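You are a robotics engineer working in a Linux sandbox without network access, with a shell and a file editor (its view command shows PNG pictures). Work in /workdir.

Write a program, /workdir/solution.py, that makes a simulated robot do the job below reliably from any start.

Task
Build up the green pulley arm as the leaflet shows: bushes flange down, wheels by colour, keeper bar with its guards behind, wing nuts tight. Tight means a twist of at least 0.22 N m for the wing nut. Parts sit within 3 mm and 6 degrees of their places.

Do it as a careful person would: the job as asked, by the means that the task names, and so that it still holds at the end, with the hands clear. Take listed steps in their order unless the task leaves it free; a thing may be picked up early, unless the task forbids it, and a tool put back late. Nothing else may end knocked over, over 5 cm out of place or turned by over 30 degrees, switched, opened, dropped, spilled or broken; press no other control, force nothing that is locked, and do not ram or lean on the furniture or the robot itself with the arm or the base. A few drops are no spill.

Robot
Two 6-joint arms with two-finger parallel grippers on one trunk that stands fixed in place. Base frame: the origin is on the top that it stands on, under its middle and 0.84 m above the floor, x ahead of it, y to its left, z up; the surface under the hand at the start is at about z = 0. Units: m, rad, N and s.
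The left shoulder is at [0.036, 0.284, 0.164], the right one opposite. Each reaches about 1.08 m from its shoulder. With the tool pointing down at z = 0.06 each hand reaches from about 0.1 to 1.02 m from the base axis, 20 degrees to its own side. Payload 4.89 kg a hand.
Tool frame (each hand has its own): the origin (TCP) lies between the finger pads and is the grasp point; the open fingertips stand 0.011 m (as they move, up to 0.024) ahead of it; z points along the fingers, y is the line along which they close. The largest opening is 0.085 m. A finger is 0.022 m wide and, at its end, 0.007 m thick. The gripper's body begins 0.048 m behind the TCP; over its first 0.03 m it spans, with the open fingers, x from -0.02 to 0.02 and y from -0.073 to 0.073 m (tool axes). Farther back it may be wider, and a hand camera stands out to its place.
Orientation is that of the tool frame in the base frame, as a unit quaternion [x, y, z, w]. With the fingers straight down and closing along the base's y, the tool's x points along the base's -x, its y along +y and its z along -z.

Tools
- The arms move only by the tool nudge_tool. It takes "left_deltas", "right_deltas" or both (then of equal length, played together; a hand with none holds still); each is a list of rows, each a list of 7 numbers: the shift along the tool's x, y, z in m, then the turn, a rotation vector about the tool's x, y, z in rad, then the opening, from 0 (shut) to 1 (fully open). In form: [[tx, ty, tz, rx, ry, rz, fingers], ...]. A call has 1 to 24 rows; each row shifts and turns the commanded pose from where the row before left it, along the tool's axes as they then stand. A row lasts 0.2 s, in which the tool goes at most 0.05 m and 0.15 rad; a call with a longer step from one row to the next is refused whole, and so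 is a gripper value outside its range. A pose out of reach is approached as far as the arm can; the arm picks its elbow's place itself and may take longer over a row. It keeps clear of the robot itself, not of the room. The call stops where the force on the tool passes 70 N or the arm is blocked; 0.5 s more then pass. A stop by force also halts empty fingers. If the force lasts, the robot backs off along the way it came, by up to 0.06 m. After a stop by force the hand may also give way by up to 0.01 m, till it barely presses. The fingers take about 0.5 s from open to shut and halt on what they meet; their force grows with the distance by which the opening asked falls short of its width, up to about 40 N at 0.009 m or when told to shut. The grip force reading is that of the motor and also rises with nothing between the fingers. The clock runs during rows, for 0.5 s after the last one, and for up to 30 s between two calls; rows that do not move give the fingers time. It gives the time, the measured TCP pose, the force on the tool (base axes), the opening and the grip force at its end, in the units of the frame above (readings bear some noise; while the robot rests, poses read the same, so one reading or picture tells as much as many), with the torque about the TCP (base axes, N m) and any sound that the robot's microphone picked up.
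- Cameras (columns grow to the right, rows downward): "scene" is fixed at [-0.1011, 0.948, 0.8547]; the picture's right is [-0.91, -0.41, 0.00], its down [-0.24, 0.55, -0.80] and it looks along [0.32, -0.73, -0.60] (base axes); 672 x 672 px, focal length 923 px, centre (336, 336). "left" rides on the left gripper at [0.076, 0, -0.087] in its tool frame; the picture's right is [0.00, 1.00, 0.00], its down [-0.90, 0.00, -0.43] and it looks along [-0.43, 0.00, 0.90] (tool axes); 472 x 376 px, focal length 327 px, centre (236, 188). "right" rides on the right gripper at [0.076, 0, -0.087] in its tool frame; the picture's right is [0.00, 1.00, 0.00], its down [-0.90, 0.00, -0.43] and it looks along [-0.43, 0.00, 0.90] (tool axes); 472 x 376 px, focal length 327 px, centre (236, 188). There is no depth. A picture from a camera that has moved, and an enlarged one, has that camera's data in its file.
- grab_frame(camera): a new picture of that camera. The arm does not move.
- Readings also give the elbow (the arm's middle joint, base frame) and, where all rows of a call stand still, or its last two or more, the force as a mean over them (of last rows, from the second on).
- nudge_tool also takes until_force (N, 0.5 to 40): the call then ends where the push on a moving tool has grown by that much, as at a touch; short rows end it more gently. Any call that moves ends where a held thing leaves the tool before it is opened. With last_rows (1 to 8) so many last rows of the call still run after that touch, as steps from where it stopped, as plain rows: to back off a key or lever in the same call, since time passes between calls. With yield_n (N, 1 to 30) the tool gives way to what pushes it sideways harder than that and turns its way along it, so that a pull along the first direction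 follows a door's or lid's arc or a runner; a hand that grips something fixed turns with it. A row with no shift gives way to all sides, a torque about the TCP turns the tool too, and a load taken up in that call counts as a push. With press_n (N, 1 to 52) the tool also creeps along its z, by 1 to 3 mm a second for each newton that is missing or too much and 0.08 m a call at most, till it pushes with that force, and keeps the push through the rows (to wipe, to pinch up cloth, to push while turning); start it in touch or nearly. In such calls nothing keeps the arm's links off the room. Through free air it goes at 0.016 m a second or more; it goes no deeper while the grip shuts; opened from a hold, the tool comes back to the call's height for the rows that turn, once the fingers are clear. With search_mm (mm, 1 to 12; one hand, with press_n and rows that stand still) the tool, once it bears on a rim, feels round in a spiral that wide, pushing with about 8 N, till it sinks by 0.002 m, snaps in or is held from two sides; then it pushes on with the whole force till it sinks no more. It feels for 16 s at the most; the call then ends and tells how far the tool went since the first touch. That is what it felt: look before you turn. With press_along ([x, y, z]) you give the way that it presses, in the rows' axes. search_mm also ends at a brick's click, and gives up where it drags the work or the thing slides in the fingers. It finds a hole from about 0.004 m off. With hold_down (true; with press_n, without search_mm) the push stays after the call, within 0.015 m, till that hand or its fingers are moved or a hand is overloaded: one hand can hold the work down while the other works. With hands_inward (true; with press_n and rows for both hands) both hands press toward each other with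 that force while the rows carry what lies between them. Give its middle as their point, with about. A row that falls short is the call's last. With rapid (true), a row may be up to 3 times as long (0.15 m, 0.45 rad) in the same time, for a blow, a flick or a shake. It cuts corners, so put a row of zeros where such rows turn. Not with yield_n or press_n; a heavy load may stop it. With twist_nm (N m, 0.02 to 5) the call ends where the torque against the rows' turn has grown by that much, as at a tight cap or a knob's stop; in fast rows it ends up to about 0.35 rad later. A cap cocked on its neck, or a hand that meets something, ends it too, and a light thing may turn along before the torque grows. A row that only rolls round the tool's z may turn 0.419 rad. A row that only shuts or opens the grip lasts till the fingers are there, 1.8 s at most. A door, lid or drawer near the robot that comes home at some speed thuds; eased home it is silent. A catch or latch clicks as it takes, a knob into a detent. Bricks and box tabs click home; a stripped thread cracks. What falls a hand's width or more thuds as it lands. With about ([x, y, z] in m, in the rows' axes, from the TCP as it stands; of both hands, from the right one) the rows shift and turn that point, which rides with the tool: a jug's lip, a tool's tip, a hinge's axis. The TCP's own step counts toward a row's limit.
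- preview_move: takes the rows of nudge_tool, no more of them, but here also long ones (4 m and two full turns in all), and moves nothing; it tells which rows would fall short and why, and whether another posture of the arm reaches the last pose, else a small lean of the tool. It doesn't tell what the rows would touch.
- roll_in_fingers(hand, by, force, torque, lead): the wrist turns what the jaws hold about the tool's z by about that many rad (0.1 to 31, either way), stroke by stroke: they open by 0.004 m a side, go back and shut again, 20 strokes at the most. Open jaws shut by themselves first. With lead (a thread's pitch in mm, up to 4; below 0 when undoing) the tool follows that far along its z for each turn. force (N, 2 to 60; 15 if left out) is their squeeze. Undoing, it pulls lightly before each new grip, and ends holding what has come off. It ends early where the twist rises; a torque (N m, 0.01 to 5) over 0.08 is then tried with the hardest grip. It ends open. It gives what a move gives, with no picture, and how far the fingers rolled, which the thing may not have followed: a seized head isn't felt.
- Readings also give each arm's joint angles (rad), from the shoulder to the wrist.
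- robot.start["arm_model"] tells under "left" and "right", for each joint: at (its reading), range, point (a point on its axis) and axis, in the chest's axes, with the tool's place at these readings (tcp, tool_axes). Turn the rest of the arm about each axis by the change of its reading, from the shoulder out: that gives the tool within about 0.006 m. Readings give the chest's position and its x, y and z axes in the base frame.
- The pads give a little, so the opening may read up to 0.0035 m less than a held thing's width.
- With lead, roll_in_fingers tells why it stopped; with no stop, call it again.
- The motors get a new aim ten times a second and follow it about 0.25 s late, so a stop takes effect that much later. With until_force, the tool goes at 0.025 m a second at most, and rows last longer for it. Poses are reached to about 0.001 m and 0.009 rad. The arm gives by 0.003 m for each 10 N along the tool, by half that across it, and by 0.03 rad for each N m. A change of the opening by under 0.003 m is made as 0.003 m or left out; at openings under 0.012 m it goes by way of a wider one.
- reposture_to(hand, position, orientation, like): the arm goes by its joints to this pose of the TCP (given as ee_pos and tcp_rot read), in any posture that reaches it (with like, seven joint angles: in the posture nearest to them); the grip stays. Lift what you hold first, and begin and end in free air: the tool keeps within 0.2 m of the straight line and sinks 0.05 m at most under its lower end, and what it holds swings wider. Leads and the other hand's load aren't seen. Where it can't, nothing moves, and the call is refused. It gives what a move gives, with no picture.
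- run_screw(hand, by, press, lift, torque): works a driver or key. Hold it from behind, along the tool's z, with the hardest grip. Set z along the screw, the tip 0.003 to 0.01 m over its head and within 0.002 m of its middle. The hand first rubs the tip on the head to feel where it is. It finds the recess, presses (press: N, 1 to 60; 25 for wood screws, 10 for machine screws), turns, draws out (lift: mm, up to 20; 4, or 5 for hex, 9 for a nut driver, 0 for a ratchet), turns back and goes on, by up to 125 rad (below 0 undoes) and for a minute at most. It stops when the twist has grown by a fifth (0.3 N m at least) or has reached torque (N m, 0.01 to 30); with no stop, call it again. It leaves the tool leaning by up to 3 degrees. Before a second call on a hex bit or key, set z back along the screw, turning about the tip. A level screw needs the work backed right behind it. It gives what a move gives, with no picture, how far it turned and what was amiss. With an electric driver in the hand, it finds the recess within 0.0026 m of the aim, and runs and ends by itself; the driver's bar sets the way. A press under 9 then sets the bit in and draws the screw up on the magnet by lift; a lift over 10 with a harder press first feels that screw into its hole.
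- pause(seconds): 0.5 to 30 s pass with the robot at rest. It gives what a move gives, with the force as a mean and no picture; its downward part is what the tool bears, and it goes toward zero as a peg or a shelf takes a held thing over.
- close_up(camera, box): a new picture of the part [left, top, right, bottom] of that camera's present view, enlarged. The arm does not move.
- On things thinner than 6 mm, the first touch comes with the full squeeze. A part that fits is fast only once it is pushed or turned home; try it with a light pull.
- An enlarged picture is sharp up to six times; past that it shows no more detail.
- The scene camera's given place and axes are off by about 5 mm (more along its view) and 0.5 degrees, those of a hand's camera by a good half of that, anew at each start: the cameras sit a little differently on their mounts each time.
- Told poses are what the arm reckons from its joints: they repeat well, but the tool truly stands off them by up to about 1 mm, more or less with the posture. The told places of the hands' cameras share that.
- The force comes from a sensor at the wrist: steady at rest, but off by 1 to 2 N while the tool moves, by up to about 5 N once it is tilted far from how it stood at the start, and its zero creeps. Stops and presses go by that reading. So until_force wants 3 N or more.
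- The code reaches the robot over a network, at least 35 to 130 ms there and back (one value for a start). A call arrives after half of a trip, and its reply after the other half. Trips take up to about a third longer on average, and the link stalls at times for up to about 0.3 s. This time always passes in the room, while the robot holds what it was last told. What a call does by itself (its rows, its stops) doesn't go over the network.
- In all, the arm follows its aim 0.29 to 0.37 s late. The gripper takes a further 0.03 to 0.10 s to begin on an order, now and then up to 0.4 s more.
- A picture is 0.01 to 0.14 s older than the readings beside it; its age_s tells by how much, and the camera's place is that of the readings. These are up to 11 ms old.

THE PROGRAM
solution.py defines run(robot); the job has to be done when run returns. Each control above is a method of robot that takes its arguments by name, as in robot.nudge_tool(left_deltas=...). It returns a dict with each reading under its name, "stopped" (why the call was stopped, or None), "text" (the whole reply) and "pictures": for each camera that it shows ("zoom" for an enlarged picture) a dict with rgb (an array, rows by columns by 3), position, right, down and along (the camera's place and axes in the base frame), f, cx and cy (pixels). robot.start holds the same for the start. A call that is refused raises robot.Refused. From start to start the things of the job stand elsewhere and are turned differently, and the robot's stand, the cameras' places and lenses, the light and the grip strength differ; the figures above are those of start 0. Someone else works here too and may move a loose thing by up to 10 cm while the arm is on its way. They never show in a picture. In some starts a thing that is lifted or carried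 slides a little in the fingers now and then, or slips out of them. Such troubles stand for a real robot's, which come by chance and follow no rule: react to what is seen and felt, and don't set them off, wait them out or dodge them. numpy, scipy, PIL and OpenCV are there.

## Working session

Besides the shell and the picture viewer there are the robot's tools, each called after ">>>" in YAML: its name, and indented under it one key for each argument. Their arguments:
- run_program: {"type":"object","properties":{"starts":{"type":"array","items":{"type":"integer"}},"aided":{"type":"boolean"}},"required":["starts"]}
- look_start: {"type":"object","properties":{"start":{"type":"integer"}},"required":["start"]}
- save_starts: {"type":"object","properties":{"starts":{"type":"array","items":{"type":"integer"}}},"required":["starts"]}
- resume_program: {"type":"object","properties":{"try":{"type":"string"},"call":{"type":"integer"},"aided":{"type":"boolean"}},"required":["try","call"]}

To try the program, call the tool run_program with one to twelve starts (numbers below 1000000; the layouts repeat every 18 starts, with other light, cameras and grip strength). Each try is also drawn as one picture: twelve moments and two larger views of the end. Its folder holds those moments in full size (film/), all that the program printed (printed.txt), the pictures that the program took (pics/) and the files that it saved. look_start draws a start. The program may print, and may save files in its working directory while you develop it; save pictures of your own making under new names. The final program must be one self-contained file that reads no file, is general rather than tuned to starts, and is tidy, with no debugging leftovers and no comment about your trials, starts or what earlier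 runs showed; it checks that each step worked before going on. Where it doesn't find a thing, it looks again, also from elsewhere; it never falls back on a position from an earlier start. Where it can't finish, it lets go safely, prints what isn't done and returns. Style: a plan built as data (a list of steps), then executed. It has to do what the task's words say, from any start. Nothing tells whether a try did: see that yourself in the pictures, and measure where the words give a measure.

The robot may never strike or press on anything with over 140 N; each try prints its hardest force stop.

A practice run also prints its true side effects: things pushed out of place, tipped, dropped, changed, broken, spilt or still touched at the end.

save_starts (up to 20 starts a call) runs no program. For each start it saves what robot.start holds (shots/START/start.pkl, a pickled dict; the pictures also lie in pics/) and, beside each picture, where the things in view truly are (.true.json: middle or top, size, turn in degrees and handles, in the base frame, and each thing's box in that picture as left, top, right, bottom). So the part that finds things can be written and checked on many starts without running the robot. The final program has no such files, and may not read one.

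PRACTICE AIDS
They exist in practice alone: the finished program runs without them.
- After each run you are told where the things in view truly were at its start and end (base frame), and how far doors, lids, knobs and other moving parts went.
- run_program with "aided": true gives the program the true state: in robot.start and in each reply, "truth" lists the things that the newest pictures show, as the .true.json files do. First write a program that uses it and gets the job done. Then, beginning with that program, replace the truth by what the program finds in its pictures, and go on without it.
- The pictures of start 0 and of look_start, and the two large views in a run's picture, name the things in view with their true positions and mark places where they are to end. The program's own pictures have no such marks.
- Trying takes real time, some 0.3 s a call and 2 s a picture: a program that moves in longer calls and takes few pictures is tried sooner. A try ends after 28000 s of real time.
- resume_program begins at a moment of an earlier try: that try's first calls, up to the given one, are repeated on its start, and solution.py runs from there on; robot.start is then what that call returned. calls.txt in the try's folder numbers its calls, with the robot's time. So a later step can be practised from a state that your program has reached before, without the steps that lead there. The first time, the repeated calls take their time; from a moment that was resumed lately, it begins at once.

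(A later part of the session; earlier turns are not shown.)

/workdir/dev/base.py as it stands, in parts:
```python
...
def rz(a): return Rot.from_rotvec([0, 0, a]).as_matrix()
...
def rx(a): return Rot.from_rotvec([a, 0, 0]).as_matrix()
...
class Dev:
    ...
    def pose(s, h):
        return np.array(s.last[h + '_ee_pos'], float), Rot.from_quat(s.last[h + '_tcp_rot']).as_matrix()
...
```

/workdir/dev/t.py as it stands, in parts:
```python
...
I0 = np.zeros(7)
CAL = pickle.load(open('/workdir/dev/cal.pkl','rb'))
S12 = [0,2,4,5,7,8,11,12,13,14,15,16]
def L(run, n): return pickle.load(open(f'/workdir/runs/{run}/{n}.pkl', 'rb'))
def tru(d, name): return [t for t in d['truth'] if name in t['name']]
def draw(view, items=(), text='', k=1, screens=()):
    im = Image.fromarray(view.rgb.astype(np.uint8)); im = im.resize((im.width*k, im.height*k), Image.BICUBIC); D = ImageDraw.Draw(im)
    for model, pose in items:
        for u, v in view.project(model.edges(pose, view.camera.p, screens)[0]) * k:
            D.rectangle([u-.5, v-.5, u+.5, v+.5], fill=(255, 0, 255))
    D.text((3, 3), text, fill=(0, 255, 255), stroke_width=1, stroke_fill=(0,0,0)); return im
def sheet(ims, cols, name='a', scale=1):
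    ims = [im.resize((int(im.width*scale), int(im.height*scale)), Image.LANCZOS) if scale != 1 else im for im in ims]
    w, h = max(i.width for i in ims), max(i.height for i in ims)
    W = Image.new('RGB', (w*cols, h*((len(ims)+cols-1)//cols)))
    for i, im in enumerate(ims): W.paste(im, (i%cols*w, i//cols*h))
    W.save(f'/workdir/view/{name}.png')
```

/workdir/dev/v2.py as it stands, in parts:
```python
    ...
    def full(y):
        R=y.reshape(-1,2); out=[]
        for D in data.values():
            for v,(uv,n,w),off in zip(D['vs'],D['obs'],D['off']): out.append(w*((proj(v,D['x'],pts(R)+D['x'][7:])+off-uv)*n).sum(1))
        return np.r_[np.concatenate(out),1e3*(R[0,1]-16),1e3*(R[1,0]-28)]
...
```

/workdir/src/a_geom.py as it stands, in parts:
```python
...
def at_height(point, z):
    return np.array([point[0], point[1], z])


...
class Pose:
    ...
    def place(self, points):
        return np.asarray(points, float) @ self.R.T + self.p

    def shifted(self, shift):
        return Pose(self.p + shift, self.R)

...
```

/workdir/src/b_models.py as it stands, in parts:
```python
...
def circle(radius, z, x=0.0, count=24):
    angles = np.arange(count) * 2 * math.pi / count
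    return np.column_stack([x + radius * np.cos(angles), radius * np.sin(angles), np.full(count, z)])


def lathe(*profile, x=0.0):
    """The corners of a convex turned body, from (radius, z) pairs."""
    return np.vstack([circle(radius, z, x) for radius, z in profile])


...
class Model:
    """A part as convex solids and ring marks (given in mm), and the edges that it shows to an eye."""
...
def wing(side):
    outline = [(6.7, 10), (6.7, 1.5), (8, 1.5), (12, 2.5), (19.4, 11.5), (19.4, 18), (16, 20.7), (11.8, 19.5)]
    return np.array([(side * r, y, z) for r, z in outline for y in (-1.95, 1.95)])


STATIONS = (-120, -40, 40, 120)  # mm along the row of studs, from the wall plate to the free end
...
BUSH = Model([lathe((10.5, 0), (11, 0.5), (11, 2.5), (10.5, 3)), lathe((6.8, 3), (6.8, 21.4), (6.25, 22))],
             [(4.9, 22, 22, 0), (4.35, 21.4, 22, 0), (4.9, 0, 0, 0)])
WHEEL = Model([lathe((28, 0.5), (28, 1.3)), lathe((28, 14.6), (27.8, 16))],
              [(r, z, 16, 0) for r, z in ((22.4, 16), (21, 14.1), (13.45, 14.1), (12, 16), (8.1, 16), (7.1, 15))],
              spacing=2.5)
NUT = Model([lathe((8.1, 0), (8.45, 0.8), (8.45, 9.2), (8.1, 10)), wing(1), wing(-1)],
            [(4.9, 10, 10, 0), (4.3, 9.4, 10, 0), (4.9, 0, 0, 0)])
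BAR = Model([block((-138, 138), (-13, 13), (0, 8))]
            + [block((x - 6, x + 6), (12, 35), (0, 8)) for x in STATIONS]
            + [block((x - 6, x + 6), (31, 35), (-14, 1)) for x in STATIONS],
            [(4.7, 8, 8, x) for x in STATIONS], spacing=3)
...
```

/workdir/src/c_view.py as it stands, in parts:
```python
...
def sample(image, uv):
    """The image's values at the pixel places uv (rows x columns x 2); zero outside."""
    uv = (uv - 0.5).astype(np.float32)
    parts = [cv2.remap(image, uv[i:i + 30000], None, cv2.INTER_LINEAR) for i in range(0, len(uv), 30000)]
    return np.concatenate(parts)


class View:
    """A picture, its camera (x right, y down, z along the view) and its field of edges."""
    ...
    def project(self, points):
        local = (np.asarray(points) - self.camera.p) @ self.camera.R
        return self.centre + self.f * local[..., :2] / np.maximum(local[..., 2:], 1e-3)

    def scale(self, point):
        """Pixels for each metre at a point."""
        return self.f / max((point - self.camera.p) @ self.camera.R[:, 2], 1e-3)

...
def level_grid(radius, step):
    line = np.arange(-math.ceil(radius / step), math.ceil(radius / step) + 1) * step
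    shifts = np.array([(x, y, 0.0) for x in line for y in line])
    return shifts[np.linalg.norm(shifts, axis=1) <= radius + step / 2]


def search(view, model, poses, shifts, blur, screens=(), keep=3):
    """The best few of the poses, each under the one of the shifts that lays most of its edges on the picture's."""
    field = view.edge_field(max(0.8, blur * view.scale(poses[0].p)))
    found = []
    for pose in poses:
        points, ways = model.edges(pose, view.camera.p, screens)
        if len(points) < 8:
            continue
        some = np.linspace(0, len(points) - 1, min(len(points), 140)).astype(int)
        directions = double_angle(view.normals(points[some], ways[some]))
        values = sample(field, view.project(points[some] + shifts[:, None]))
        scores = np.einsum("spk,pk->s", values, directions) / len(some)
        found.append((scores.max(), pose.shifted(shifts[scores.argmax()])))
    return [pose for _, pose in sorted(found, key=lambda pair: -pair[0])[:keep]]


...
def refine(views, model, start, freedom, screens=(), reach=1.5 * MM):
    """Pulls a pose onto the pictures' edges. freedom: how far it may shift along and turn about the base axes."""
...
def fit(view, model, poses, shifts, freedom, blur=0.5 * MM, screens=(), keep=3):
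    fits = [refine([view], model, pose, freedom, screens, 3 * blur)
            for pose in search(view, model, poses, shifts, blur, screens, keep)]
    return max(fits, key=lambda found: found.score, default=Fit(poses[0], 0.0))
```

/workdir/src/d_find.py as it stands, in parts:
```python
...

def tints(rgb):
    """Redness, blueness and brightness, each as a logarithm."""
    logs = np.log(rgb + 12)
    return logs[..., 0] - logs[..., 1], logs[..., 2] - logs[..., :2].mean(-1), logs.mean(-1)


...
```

```bash
cd /workdir; python3 - <<'E'
s=open('src/c_view.py').read()
s=s.replace("min(len(points), 140)","min(len(points), 260)")
open('src/c_view.py','w').write(s)
s=open('src/b_models.py').read()
s=s.replace("(27.8, 16)","(27.7, 16)")
s=s.replace('''NUT = Model([lathe((8.1, 0), (8.45, 0.8), (8.45, 9.2), (8.1, 10)), wing(1), wing(-1)],
            [(4.9, 10, 10, 0), (4.3, 9.4, 10, 0), (4.9, 0, 0, 0)])''','''NUT = Model([lathe((8, 0), (8.4, 0.8), (8.4, 9.2), (8, 10)), wing(1), wing(-1)],
            [(4.85, 10, 10, 0), (4.25, 9.4, 10, 0), (4.85, 0, 0, 0)])''')
s=s.replace("(19.4, 11.5), (19.4, 18)","(19.3, 11.5), (19.3, 18)")
s+='''
@dataclass(frozen=True)
class Kind:
    """A kind of part. Heights are taken from its underside, when it stands as it is to be fitted."""
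    name: str
    model: Model
    width: float  # between the fingers
    opening: float  # of the fingers round it, before and after the grip
    tips: float  # height of the fingertips in the grip
    field: float  # width of a picture that shows it with its surroundings
    seat: float  # height of its underside over the bench once it is home
    press_gap: float  # opening of the fingers when they press it home
    press_face: float  # height of the face that they press on
    standing: tuple = ()  # its poses when it stands on a level surface at the origin
    lying: tuple = ()  # and when it has fallen over
    lying_width: float = 0.0  # between the fingers, when it is taken lying
    lying_grip: float = 0.0  # how far along its axis it is taken then


def resting(model, attitudes, headings, period=2 * math.pi):
    """Poses that rest on the plane z = 0 with their middle over the origin."""
    poses = []
    for attitude in attitudes:
        for angle in np.arange(headings) * period / headings:
            R = rz(angle) @ attitude
            corners = model.corners @ R.T
            middle = R @ (model.corners.min(0) + model.corners.max(0)) / 2
            poses.append(Pose(-at_height(middle, corners[:, 2].min()), R))
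    return tuple(poses)


UPRIGHT, ON_SIDE = np.eye(3), rx(math.pi / 2)
BUSHES = Kind("bush", BUSH, 13.6 * MM, 30 * MM, 6.5 * MM, 0.10, 24 * MM, 17 * MM, 3 * MM,
              resting(BUSH, [UPRIGHT], 1), resting(BUSH, [rx(0.22) @ ON_SIDE], 30), 13.6 * MM, 16 * MM)
WHEELS = Kind("wheel", WHEEL, 56 * MM, 68 * MM, 2.5 * MM, 0.14, 27 * MM, 30 * MM, 16 * MM,
              resting(WHEEL, [UPRIGHT], 1), resting(WHEEL, [ON_SIDE], 24, math.pi), 56 * MM, 8 * MM)
BARS = Kind("keeper bar", BAR, 26 * MM, 46 * MM, 0.0, 0.30, 46 * MM, 12 * MM, 8 * MM)
NUTS = Kind("wing nut", NUT, 16.8 * MM, 34 * MM, 2.5 * MM, 0.11, 54 * MM, 0.0, 0.0,
            resting(NUT, [UPRIGHT], 18, math.pi),
            resting(NUT, [ON_SIDE @ rz(roll) for roll in (0, 0.3, -0.3)], 36), 39 * MM, 18 * MM)

'''
open('src/b_models.py','w').write(s)
s=open('src/d_find.py').read()
s+='''
def recognise(view, kind, point, radius):
    """The part of that kind, standing or lying on the bench, within the radius of the point."""
    blur = max(0.6 * MM, 2 / view.scale(point))
    shifts = level_grid(radius, 1.5 * blur)
    floor = at_height(point, 3 * MM)
    best = fit(view, kind.model, [pose.shifted(floor) for pose in kind.standing], shifts,
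               [0.01, 0.01, 0.002, 0, 0, 0.1], blur)
    if best.score < SURE:
        lying = fit(view, kind.model, [pose.shifted(floor) for pose in kind.lying], shifts,
                    [0.01, 0.01, 0.002, 0.1, 0.1, 0.1], blur, keep=6)
        best = max(best, lying, key=lambda found: found.score)
    return best


def wheel_colour(view, pose):
    face = pose.place(np.vstack([circle(radius * MM, 16 * MM) for radius in (16, 19, 25)]))
    red, blue, _ = (np.median(tint) for tint in tints(sample(view.rgb, view.project(face)[None])))
    surroundings = np.median(tints(view.rgb[::4, ::4])[1])
    if red > 0.35:
        return "red"
    if red < -0.11 and blue > 0.1:
        return "blue"
    return "yellow" if blue < min(0.6 * surroundings, -0.1) else "white"


def wheel_orders(rgb):
    """What each drawing of the finished arm in a picture shows: the wheels' colours from the wall plate on."""
    red, blue, bright = tints(cv2.GaussianBlur(rgb, (0, 0), 0.7))
    paper = bright >= np.percentile(bright, 70)
    red, blue, bright = (tint - np.median(tint[paper]) for tint in (red, blue, bright))
    inks = {"red": red > 0.55, "blue": (blue > 0.35) & (red < -0.12),
            "yellow": (blue < -0.55) & (red > -0.05) & (red < 0.35) & (bright > -1.0)}
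    green = (red < -0.2) & (blue < 0.1) & (bright < -0.7)
    drawn = (bright < -0.6) | inks["yellow"]
    count, labels, boxes, _ = cv2.connectedComponentsWithStats(
        cv2.morphologyEx(drawn.astype(np.uint8), cv2.MORPH_CLOSE, np.ones((3, 3), np.uint8)))
    orders = []
    for label in range(1, count):
        left, top, width, height, area = boxes[label]
        cut_off = min(left, top) == 0 or left + width == rgb.shape[1] or top + height == rgb.shape[0]
        drawing = labels == label
        if cut_off or area < 500 or green[drawing].mean() < 0.15:
            continue
        if any((ink & drawing).sum() < 0.01 * area for ink in inks.values()):
            continue
        pixels = np.argwhere(drawing)
        along, across = (pixels @ np.linalg.svd(pixels - pixels.mean(0), full_matrices=False)[2].T).T
        along = (along - along.min()) / np.ptp(along)
        if np.ptp(across[along > 0.88]) > np.ptp(across[along < 0.12]):
            along = 1 - along
        stations = (np.array(STATIONS) + 215) / 365
        order = ["white"] * 4
        for colour, ink in inks.items():
            misses = np.abs(stations - np.median(along[ink[drawing]]))
            if misses.min() < 0.07:
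                order[misses.argmin()] = colour
        if len(set(order)) == 4:
            orders.append(tuple(order))
    return orders

'''
s=s.replace('''def tints(rgb):''','''LIKELY, SURE = 0.5, 0.68  # scores of a fit


def tints(rgb):''')
open('src/d_find.py','w').write(s)
E
cat > dev/v5.py <<'E'
exec(open('/workdir/dev/t.py').read())
ims=[]
for s in S12:
    r=f'012_start{s}'
    print(s,[[''.join(c[0] for c in o) for o in wheel_orders(View(L(r,n)['pic'],I0).rgb)] for n in ('survey','leaf','leafz')],end=' ')
    for n,kind,name in (('bush',BUSHES,'bush'),('nut0',NUTS,'wing'),('nutv',NUTS,'wing'),('cal3',WHEELS,'blue'),('bush',NUTS,'bush'),('nut0',BUSHES,'wing')):
        d=L(r,n); v=View(d['pic'],CAL[s]); t0=time.time()
        c=min([np.array(t['centre']) for t in tru(d,name)],key=lambda c:np.linalg.norm(v.project(c)-v.size/2))
        f=recognise(v,kind,c+[.004,-.005,0],.02)
        print(f'| {n} {f.score:.2f} t{math.degrees(f.pose.tilt):.0f} z{f.pose.p[2]*1000:.1f} {time.time()-t0:.1f}s',end=' ')
        if kind is NUTS and name=='wing' and f.pose.tilt>.5: ims.append(draw(v,[(kind.model,f.pose)],f'{s} {n} roll {math.degrees(math.asin(f.pose.R[2,0])):.0f}'))
    print()
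sheet(ims,4)
E
python3 dev/v5.py
```

```text
0 [['rywb'], ['rywb'], ['rywb']] | bush 0.92 t0 z2.9 0.1s | nut0 0.79 t0 z2.4 0.4s | nutv 0.86 t0 z3.0 0.3s | cal3 0.98 t0 z2.9 0.0s | bush 0.36 t92 z11.6 2.2s | nut0 0.28 t0 z3.5 0.6s 
2 [[], ['rywb'], ['rywb']] | bush 0.93 t0 z4.0 0.0s | nut0 0.70 t90 z8.5 2.4s | nutv 0.72 t88 z11.0 2.2s | cal3 0.97 t0 z3.9 0.0s | bush 0.38 t93 z11.5 2.3s | nut0 0.60 t99 z12.8 0.7s 
4 [['rywb'], ['rywb'], ['rywb']] | bush 0.92 t0 z3.3 0.0s | nut0 0.72 t85 z9.8 2.3s | nutv 0.75 t89 z10.8 2.2s | cal3 0.97 t0 z3.4 0.0s | bush 0.35 t93 z11.8 2.4s | nut0 0.35 t99 z15.0 0.6s 
5 [['rywb'], ['rywb'], ['rywb']] | bush 0.92 t0 z3.8 0.0s | nut0 0.80 t0 z3.9 0.4s | nutv 0.83 t0 z3.7 0.4s | cal3 0.98 t0 z3.3 0.0s | bush 0.39 t92 z11.6 2.3s | nut0 0.27 t0 z3.5 0.6s 
7 [[], [], []] | bush 0.91 t0 z4.4 0.0s | nut0 0.62 t91 z9.5 2.3s | nutv 0.71 t89 z9.2 2.0s | cal3 0.95 t0 z4.6 0.0s | bush 0.32 t0 z0.5 2.3s | nut0 0.27 t0 z2.0 0.7s 
8 [['rywb'], [], []] | bush 0.93 t0 z4.5 0.0s | nut0 0.76 t91 z11.8 2.4s | nutv 0.78 t91 z10.3 2.3s | cal3 0.99 t0 z4.3 0.0s | bush 0.39 t90 z11.2 2.7s | nut0 0.35 t104 z14.6 0.7s 
11 [[], ['rywb'], ['rywb']] | bush 0.87 t0 z3.7 0.0s | nut0 0.79 t0 z3.6 0.4s | nutv 0.80 t0 z3.6 0.4s | cal3 0.94 t0 z3.6 0.0s | bush 0.34 t92 z11.6 2.3s | nut0 0.24 t0 z1.9 0.6s 
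12 [[], ['rywb'], ['rywb']] | bush 0.92 t0 z2.9 0.0s | nut0 0.75 t87 z10.4 2.2s | nutv 0.80 t89 z9.2 2.1s | cal3 0.98 t0 z2.7 0.0s | bush 0.36 t92 z11.5 2.3s | nut0 0.31 t99 z14.4 0.7s 
13 [[], [], []] | bush 0.93 t0 z3.7 0.0s | nut0 0.76 t0 z3.0 0.4s | nutv 0.82 t0 z2.9 0.3s | cal3 0.94 t0 z3.7 0.0s | bush 0.36 t92 z11.9 2.4s | nut0 0.28 t104 z13.8 0.7s 
14 [['rywb'], ['rywb'], ['rywb']] | bush 0.92 t0 z4.1 0.0s | nut0 0.74 t87 z11.6 2.4s | nutv 0.77 t90 z12.0 2.1s | cal3 0.98 t0 z3.7 0.0s | bush 0.37 t91 z11.5 2.3s | nut0 0.34 t102 z13.5 0.6s 
15 [['rywb'], [], []] | bush 0.93 t0 z3.9 0.0s | nut0 0.75 t0 z3.6 0.4s | nutv 0.84 t0 z3.9 0.4s | cal3 0.98 t0 z3.5 0.0s | bush 0.37 t90 z10.9 2.1s | nut0 0.27 t0 z2.4 0.6s 
16 [['rywb'], ['rywb'], ['rywb']] | bush 0.86 t0 z3.6 0.0s | nut0 0.77 t0 z3.3 0.3s | nutv 0.85 t0 z4.0 0.3s | cal3 0.97 t0 z3.1 0.0s | bush 0.36 t94 z11.9 2.1s | nut0 0.28 t0 z3.1 0.6s 
```

View /workdir/view/a.png

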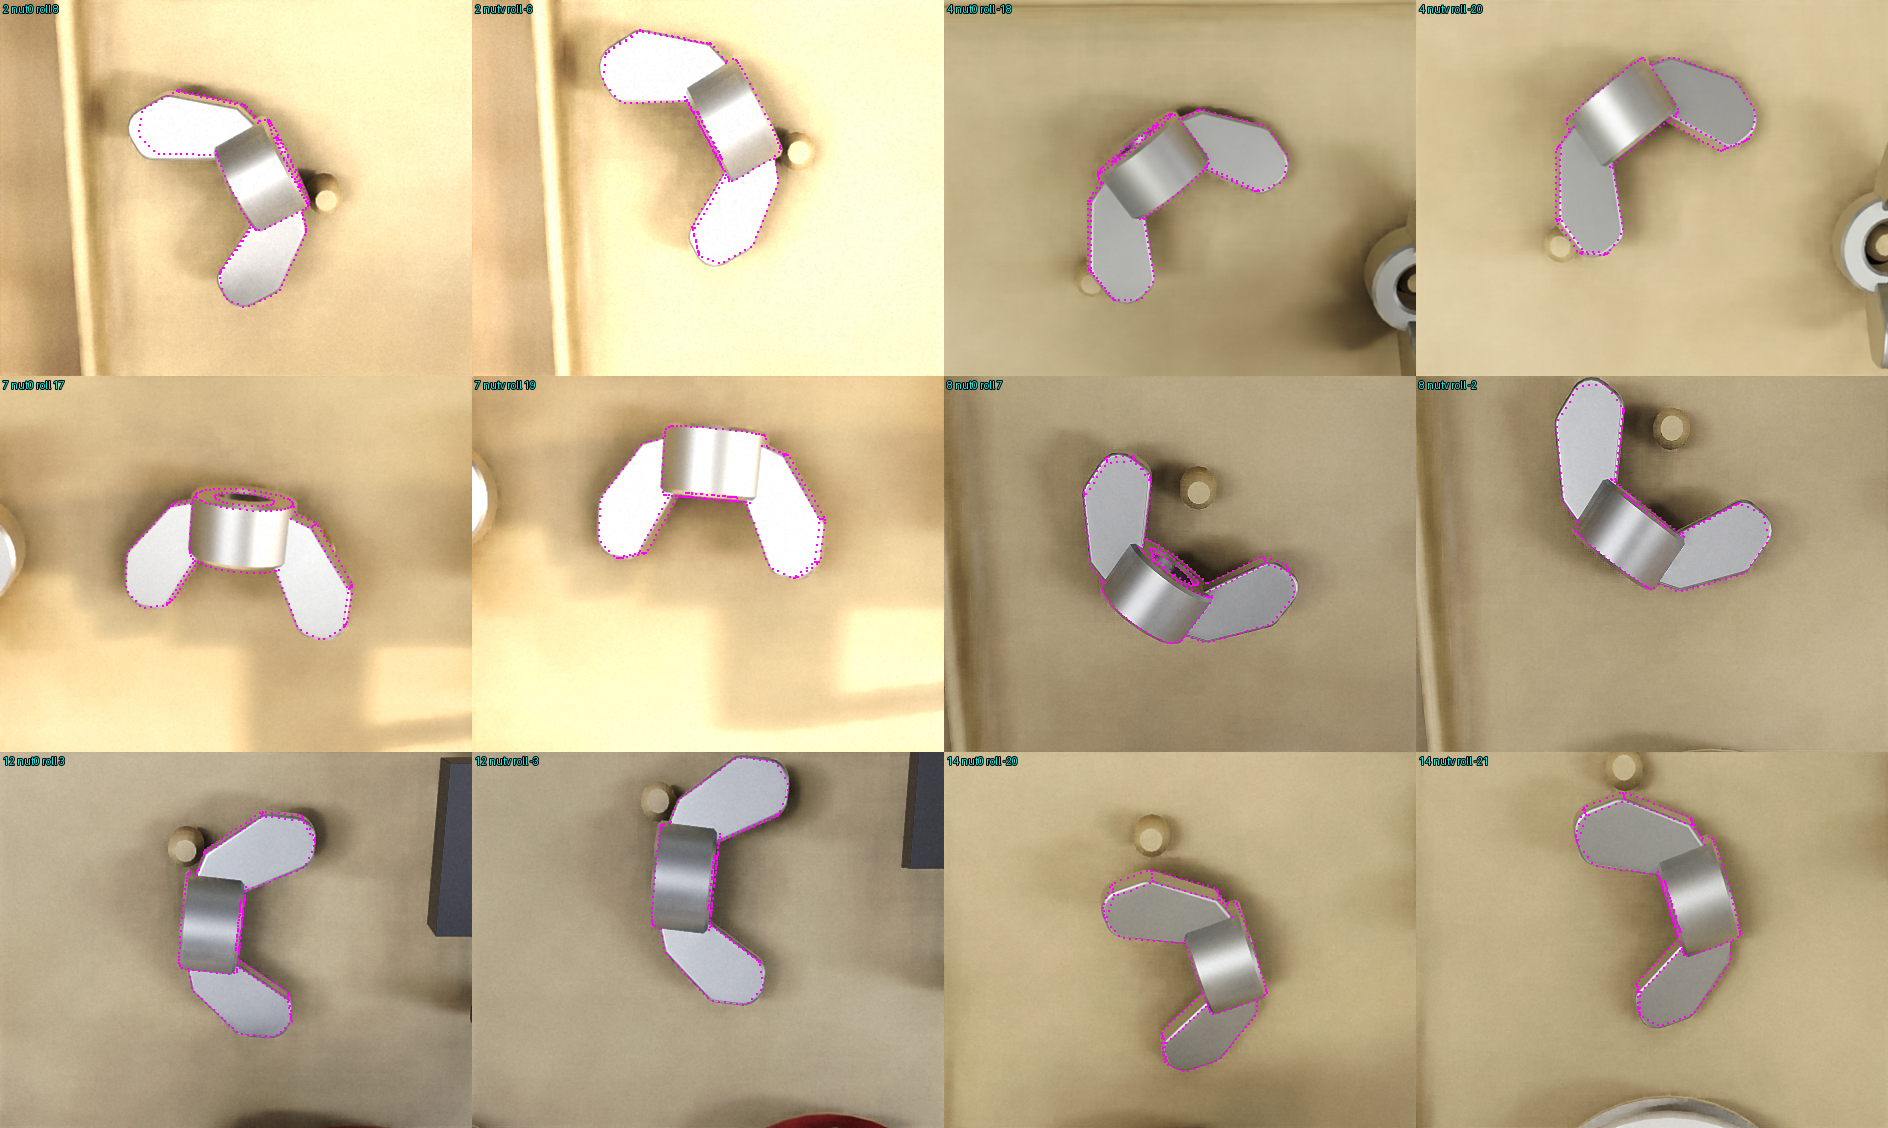

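```bash
cd /workdir; cat > dev/v6.py <<'E'
exec(open('/workdir/dev/t.py').read())
ims=[]
for s in (8,12):
    r=f'012_start{s}'; vs=[View(L(r,n)['pic'],CAL[s]) for n in ('nutv','nut0')]
    d=L(r,'nutv'); c=[np.array(t['centre']) for t in tru(d,'wing') if t['tilt']>20][0]
    f=recognise(vs[0],NUTS,c,.01)
    f=refine(vs,NUT,f.pose,[.01,.01,.01,.1,.1,.1]); print(f.score,f.pose.p,math.degrees(f.pose.tilt),math.degrees(math.asin(f.pose.R[2,0])))
    up=np.sign(f.pose.R[2,1])
    zs,xs=np.mgrid[24:-2:-.03,-22:22:.03]
    P=f.pose.place(np.dstack([xs,0*xs+up*1.6,zs])*MM)
    im=Image.fromarray(sample(vs[0].rgb,vs[0].project(P)).astype(np.uint8)); D=ImageDraw.Draw(im)
    for x in range(-22,23,2):
        D.text(((x+22)/.03,0),str(x),fill='red')
        for z in range(-2,25,2): u,v=(x+22)/.03,(24-z)/.03; D.ellipse([u-1.5,v-1.5,u+1.5,v+1.5],fill='red'); D.text((0,v),str(z),fill='red')
    for sd in (1,-1): D.line([((x+22)/.03,(24-z)/.03) for x,y,z in wing(sd)[::2]],fill='cyan')
    ims.append(im)
sheet(ims,1,scale=.8)
E
python3 dev/v6.py
```

```text
0.7356372886634981 [ 0.318 -0.241  0.013] 92.72534996688343 3.176415115341319
0.6459154156967258 [ 0.359 -0.223  0.01 ] 87.60591193014713 2.409891273741655
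```

View /workdir/view/a.png

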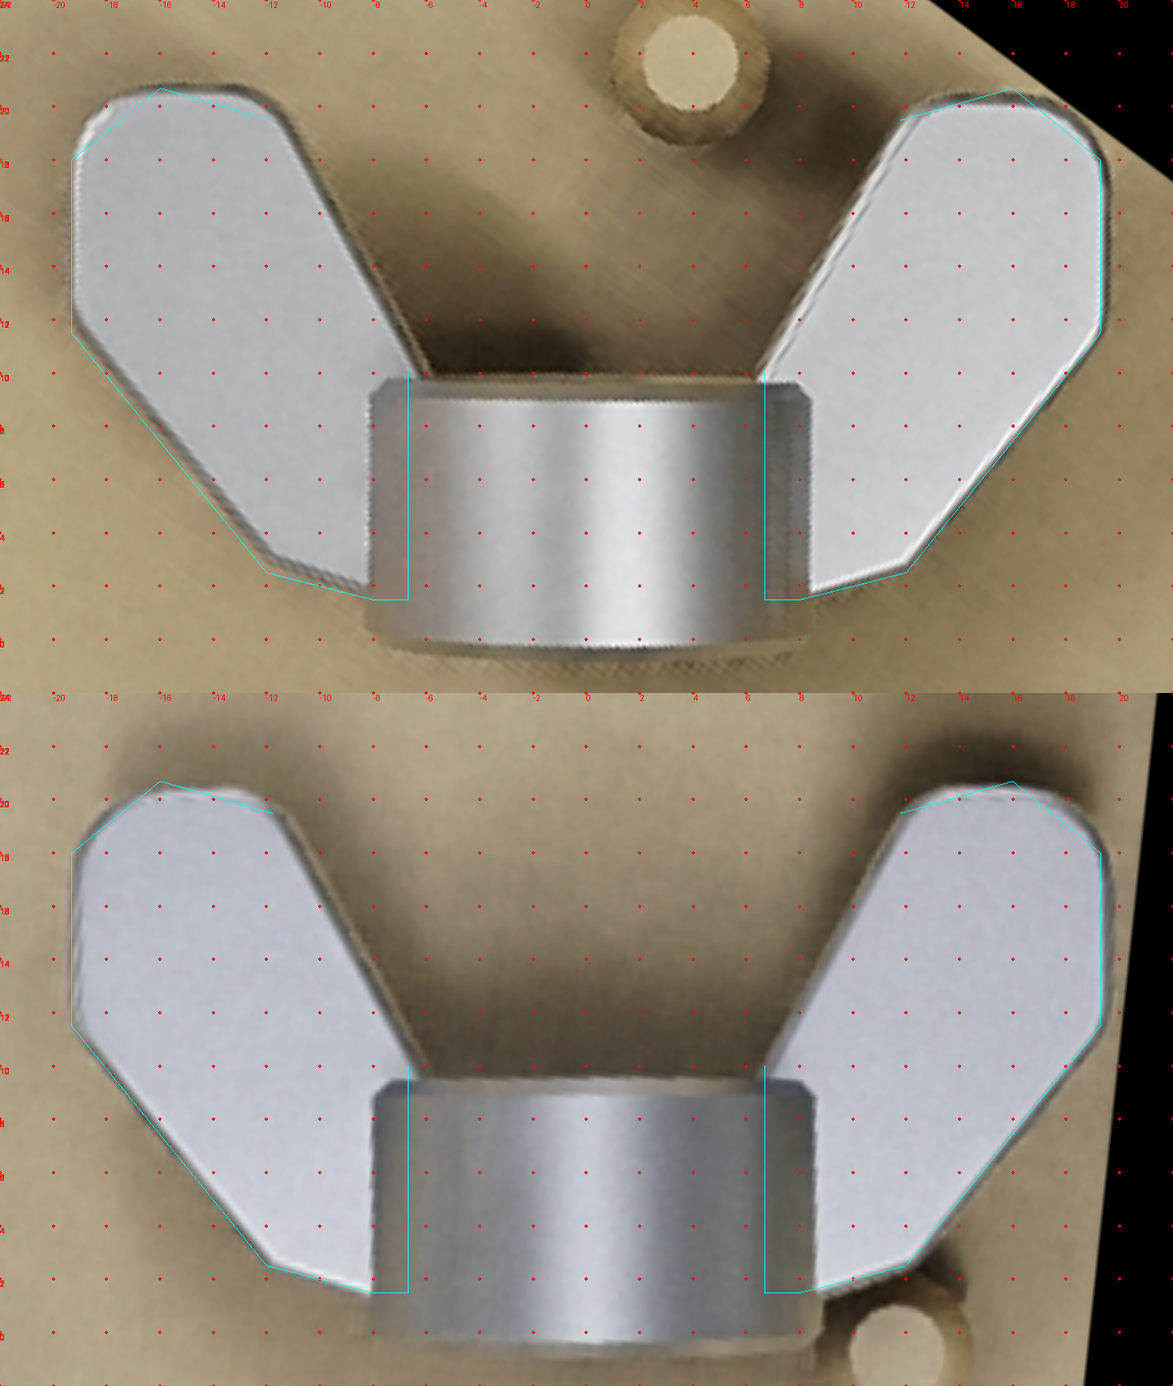

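```bash
cd /workdir; python3 - <<'E'
import re
s=open('src/b_models.py').read()
s=re.sub(r"    outline = .*\n","    outline = [(6.4, 10), (6.4, 1.8), (8, 1.8), (12, 3), (19.4, 12), (19.4, 17.8), (18.4, 20), (16.3, 21),\n               (13.4, 21), (11.9, 20)]\n",s)
open('src/b_models.py','w').write(s)
E
cat > dev/v7.py <<'E'
exec(open('/workdir/dev/t.py').read())
ims=[]
for s in (7,2,16,13):
    rgb=View(L(f'012_start{s}','leafz' if s!=13 else 'survey')['pic'],I0).rgb
    red, blue, bright = tints(cv2.GaussianBlur(rgb, (0, 0), 0.7))
    paper = bright >= np.percentile(bright, 70)
    red, blue, bright = (tint - np.median(tint[paper]) for tint in (red, blue, bright))
    o=np.full(rgb.shape,255,np.uint8)
    o[bright<-.6]=120; o[(red < -0.2) & (blue < 0.1) & (bright < -0.7)]=(0,150,0); o[red>.55]=(255,0,0); o[(blue > 0.35) & (red < -0.12)]=(0,0,255); o[(blue < -0.55) & (red > -0.05) & (red < 0.35) & (bright > -1.0)]=(255,255,0)
    ims+= [Image.fromarray(rgb.astype(np.uint8)),Image.fromarray(o)]
sheet(ims,4)
E
python3 dev/v7.py
```

```text
(no output)
```

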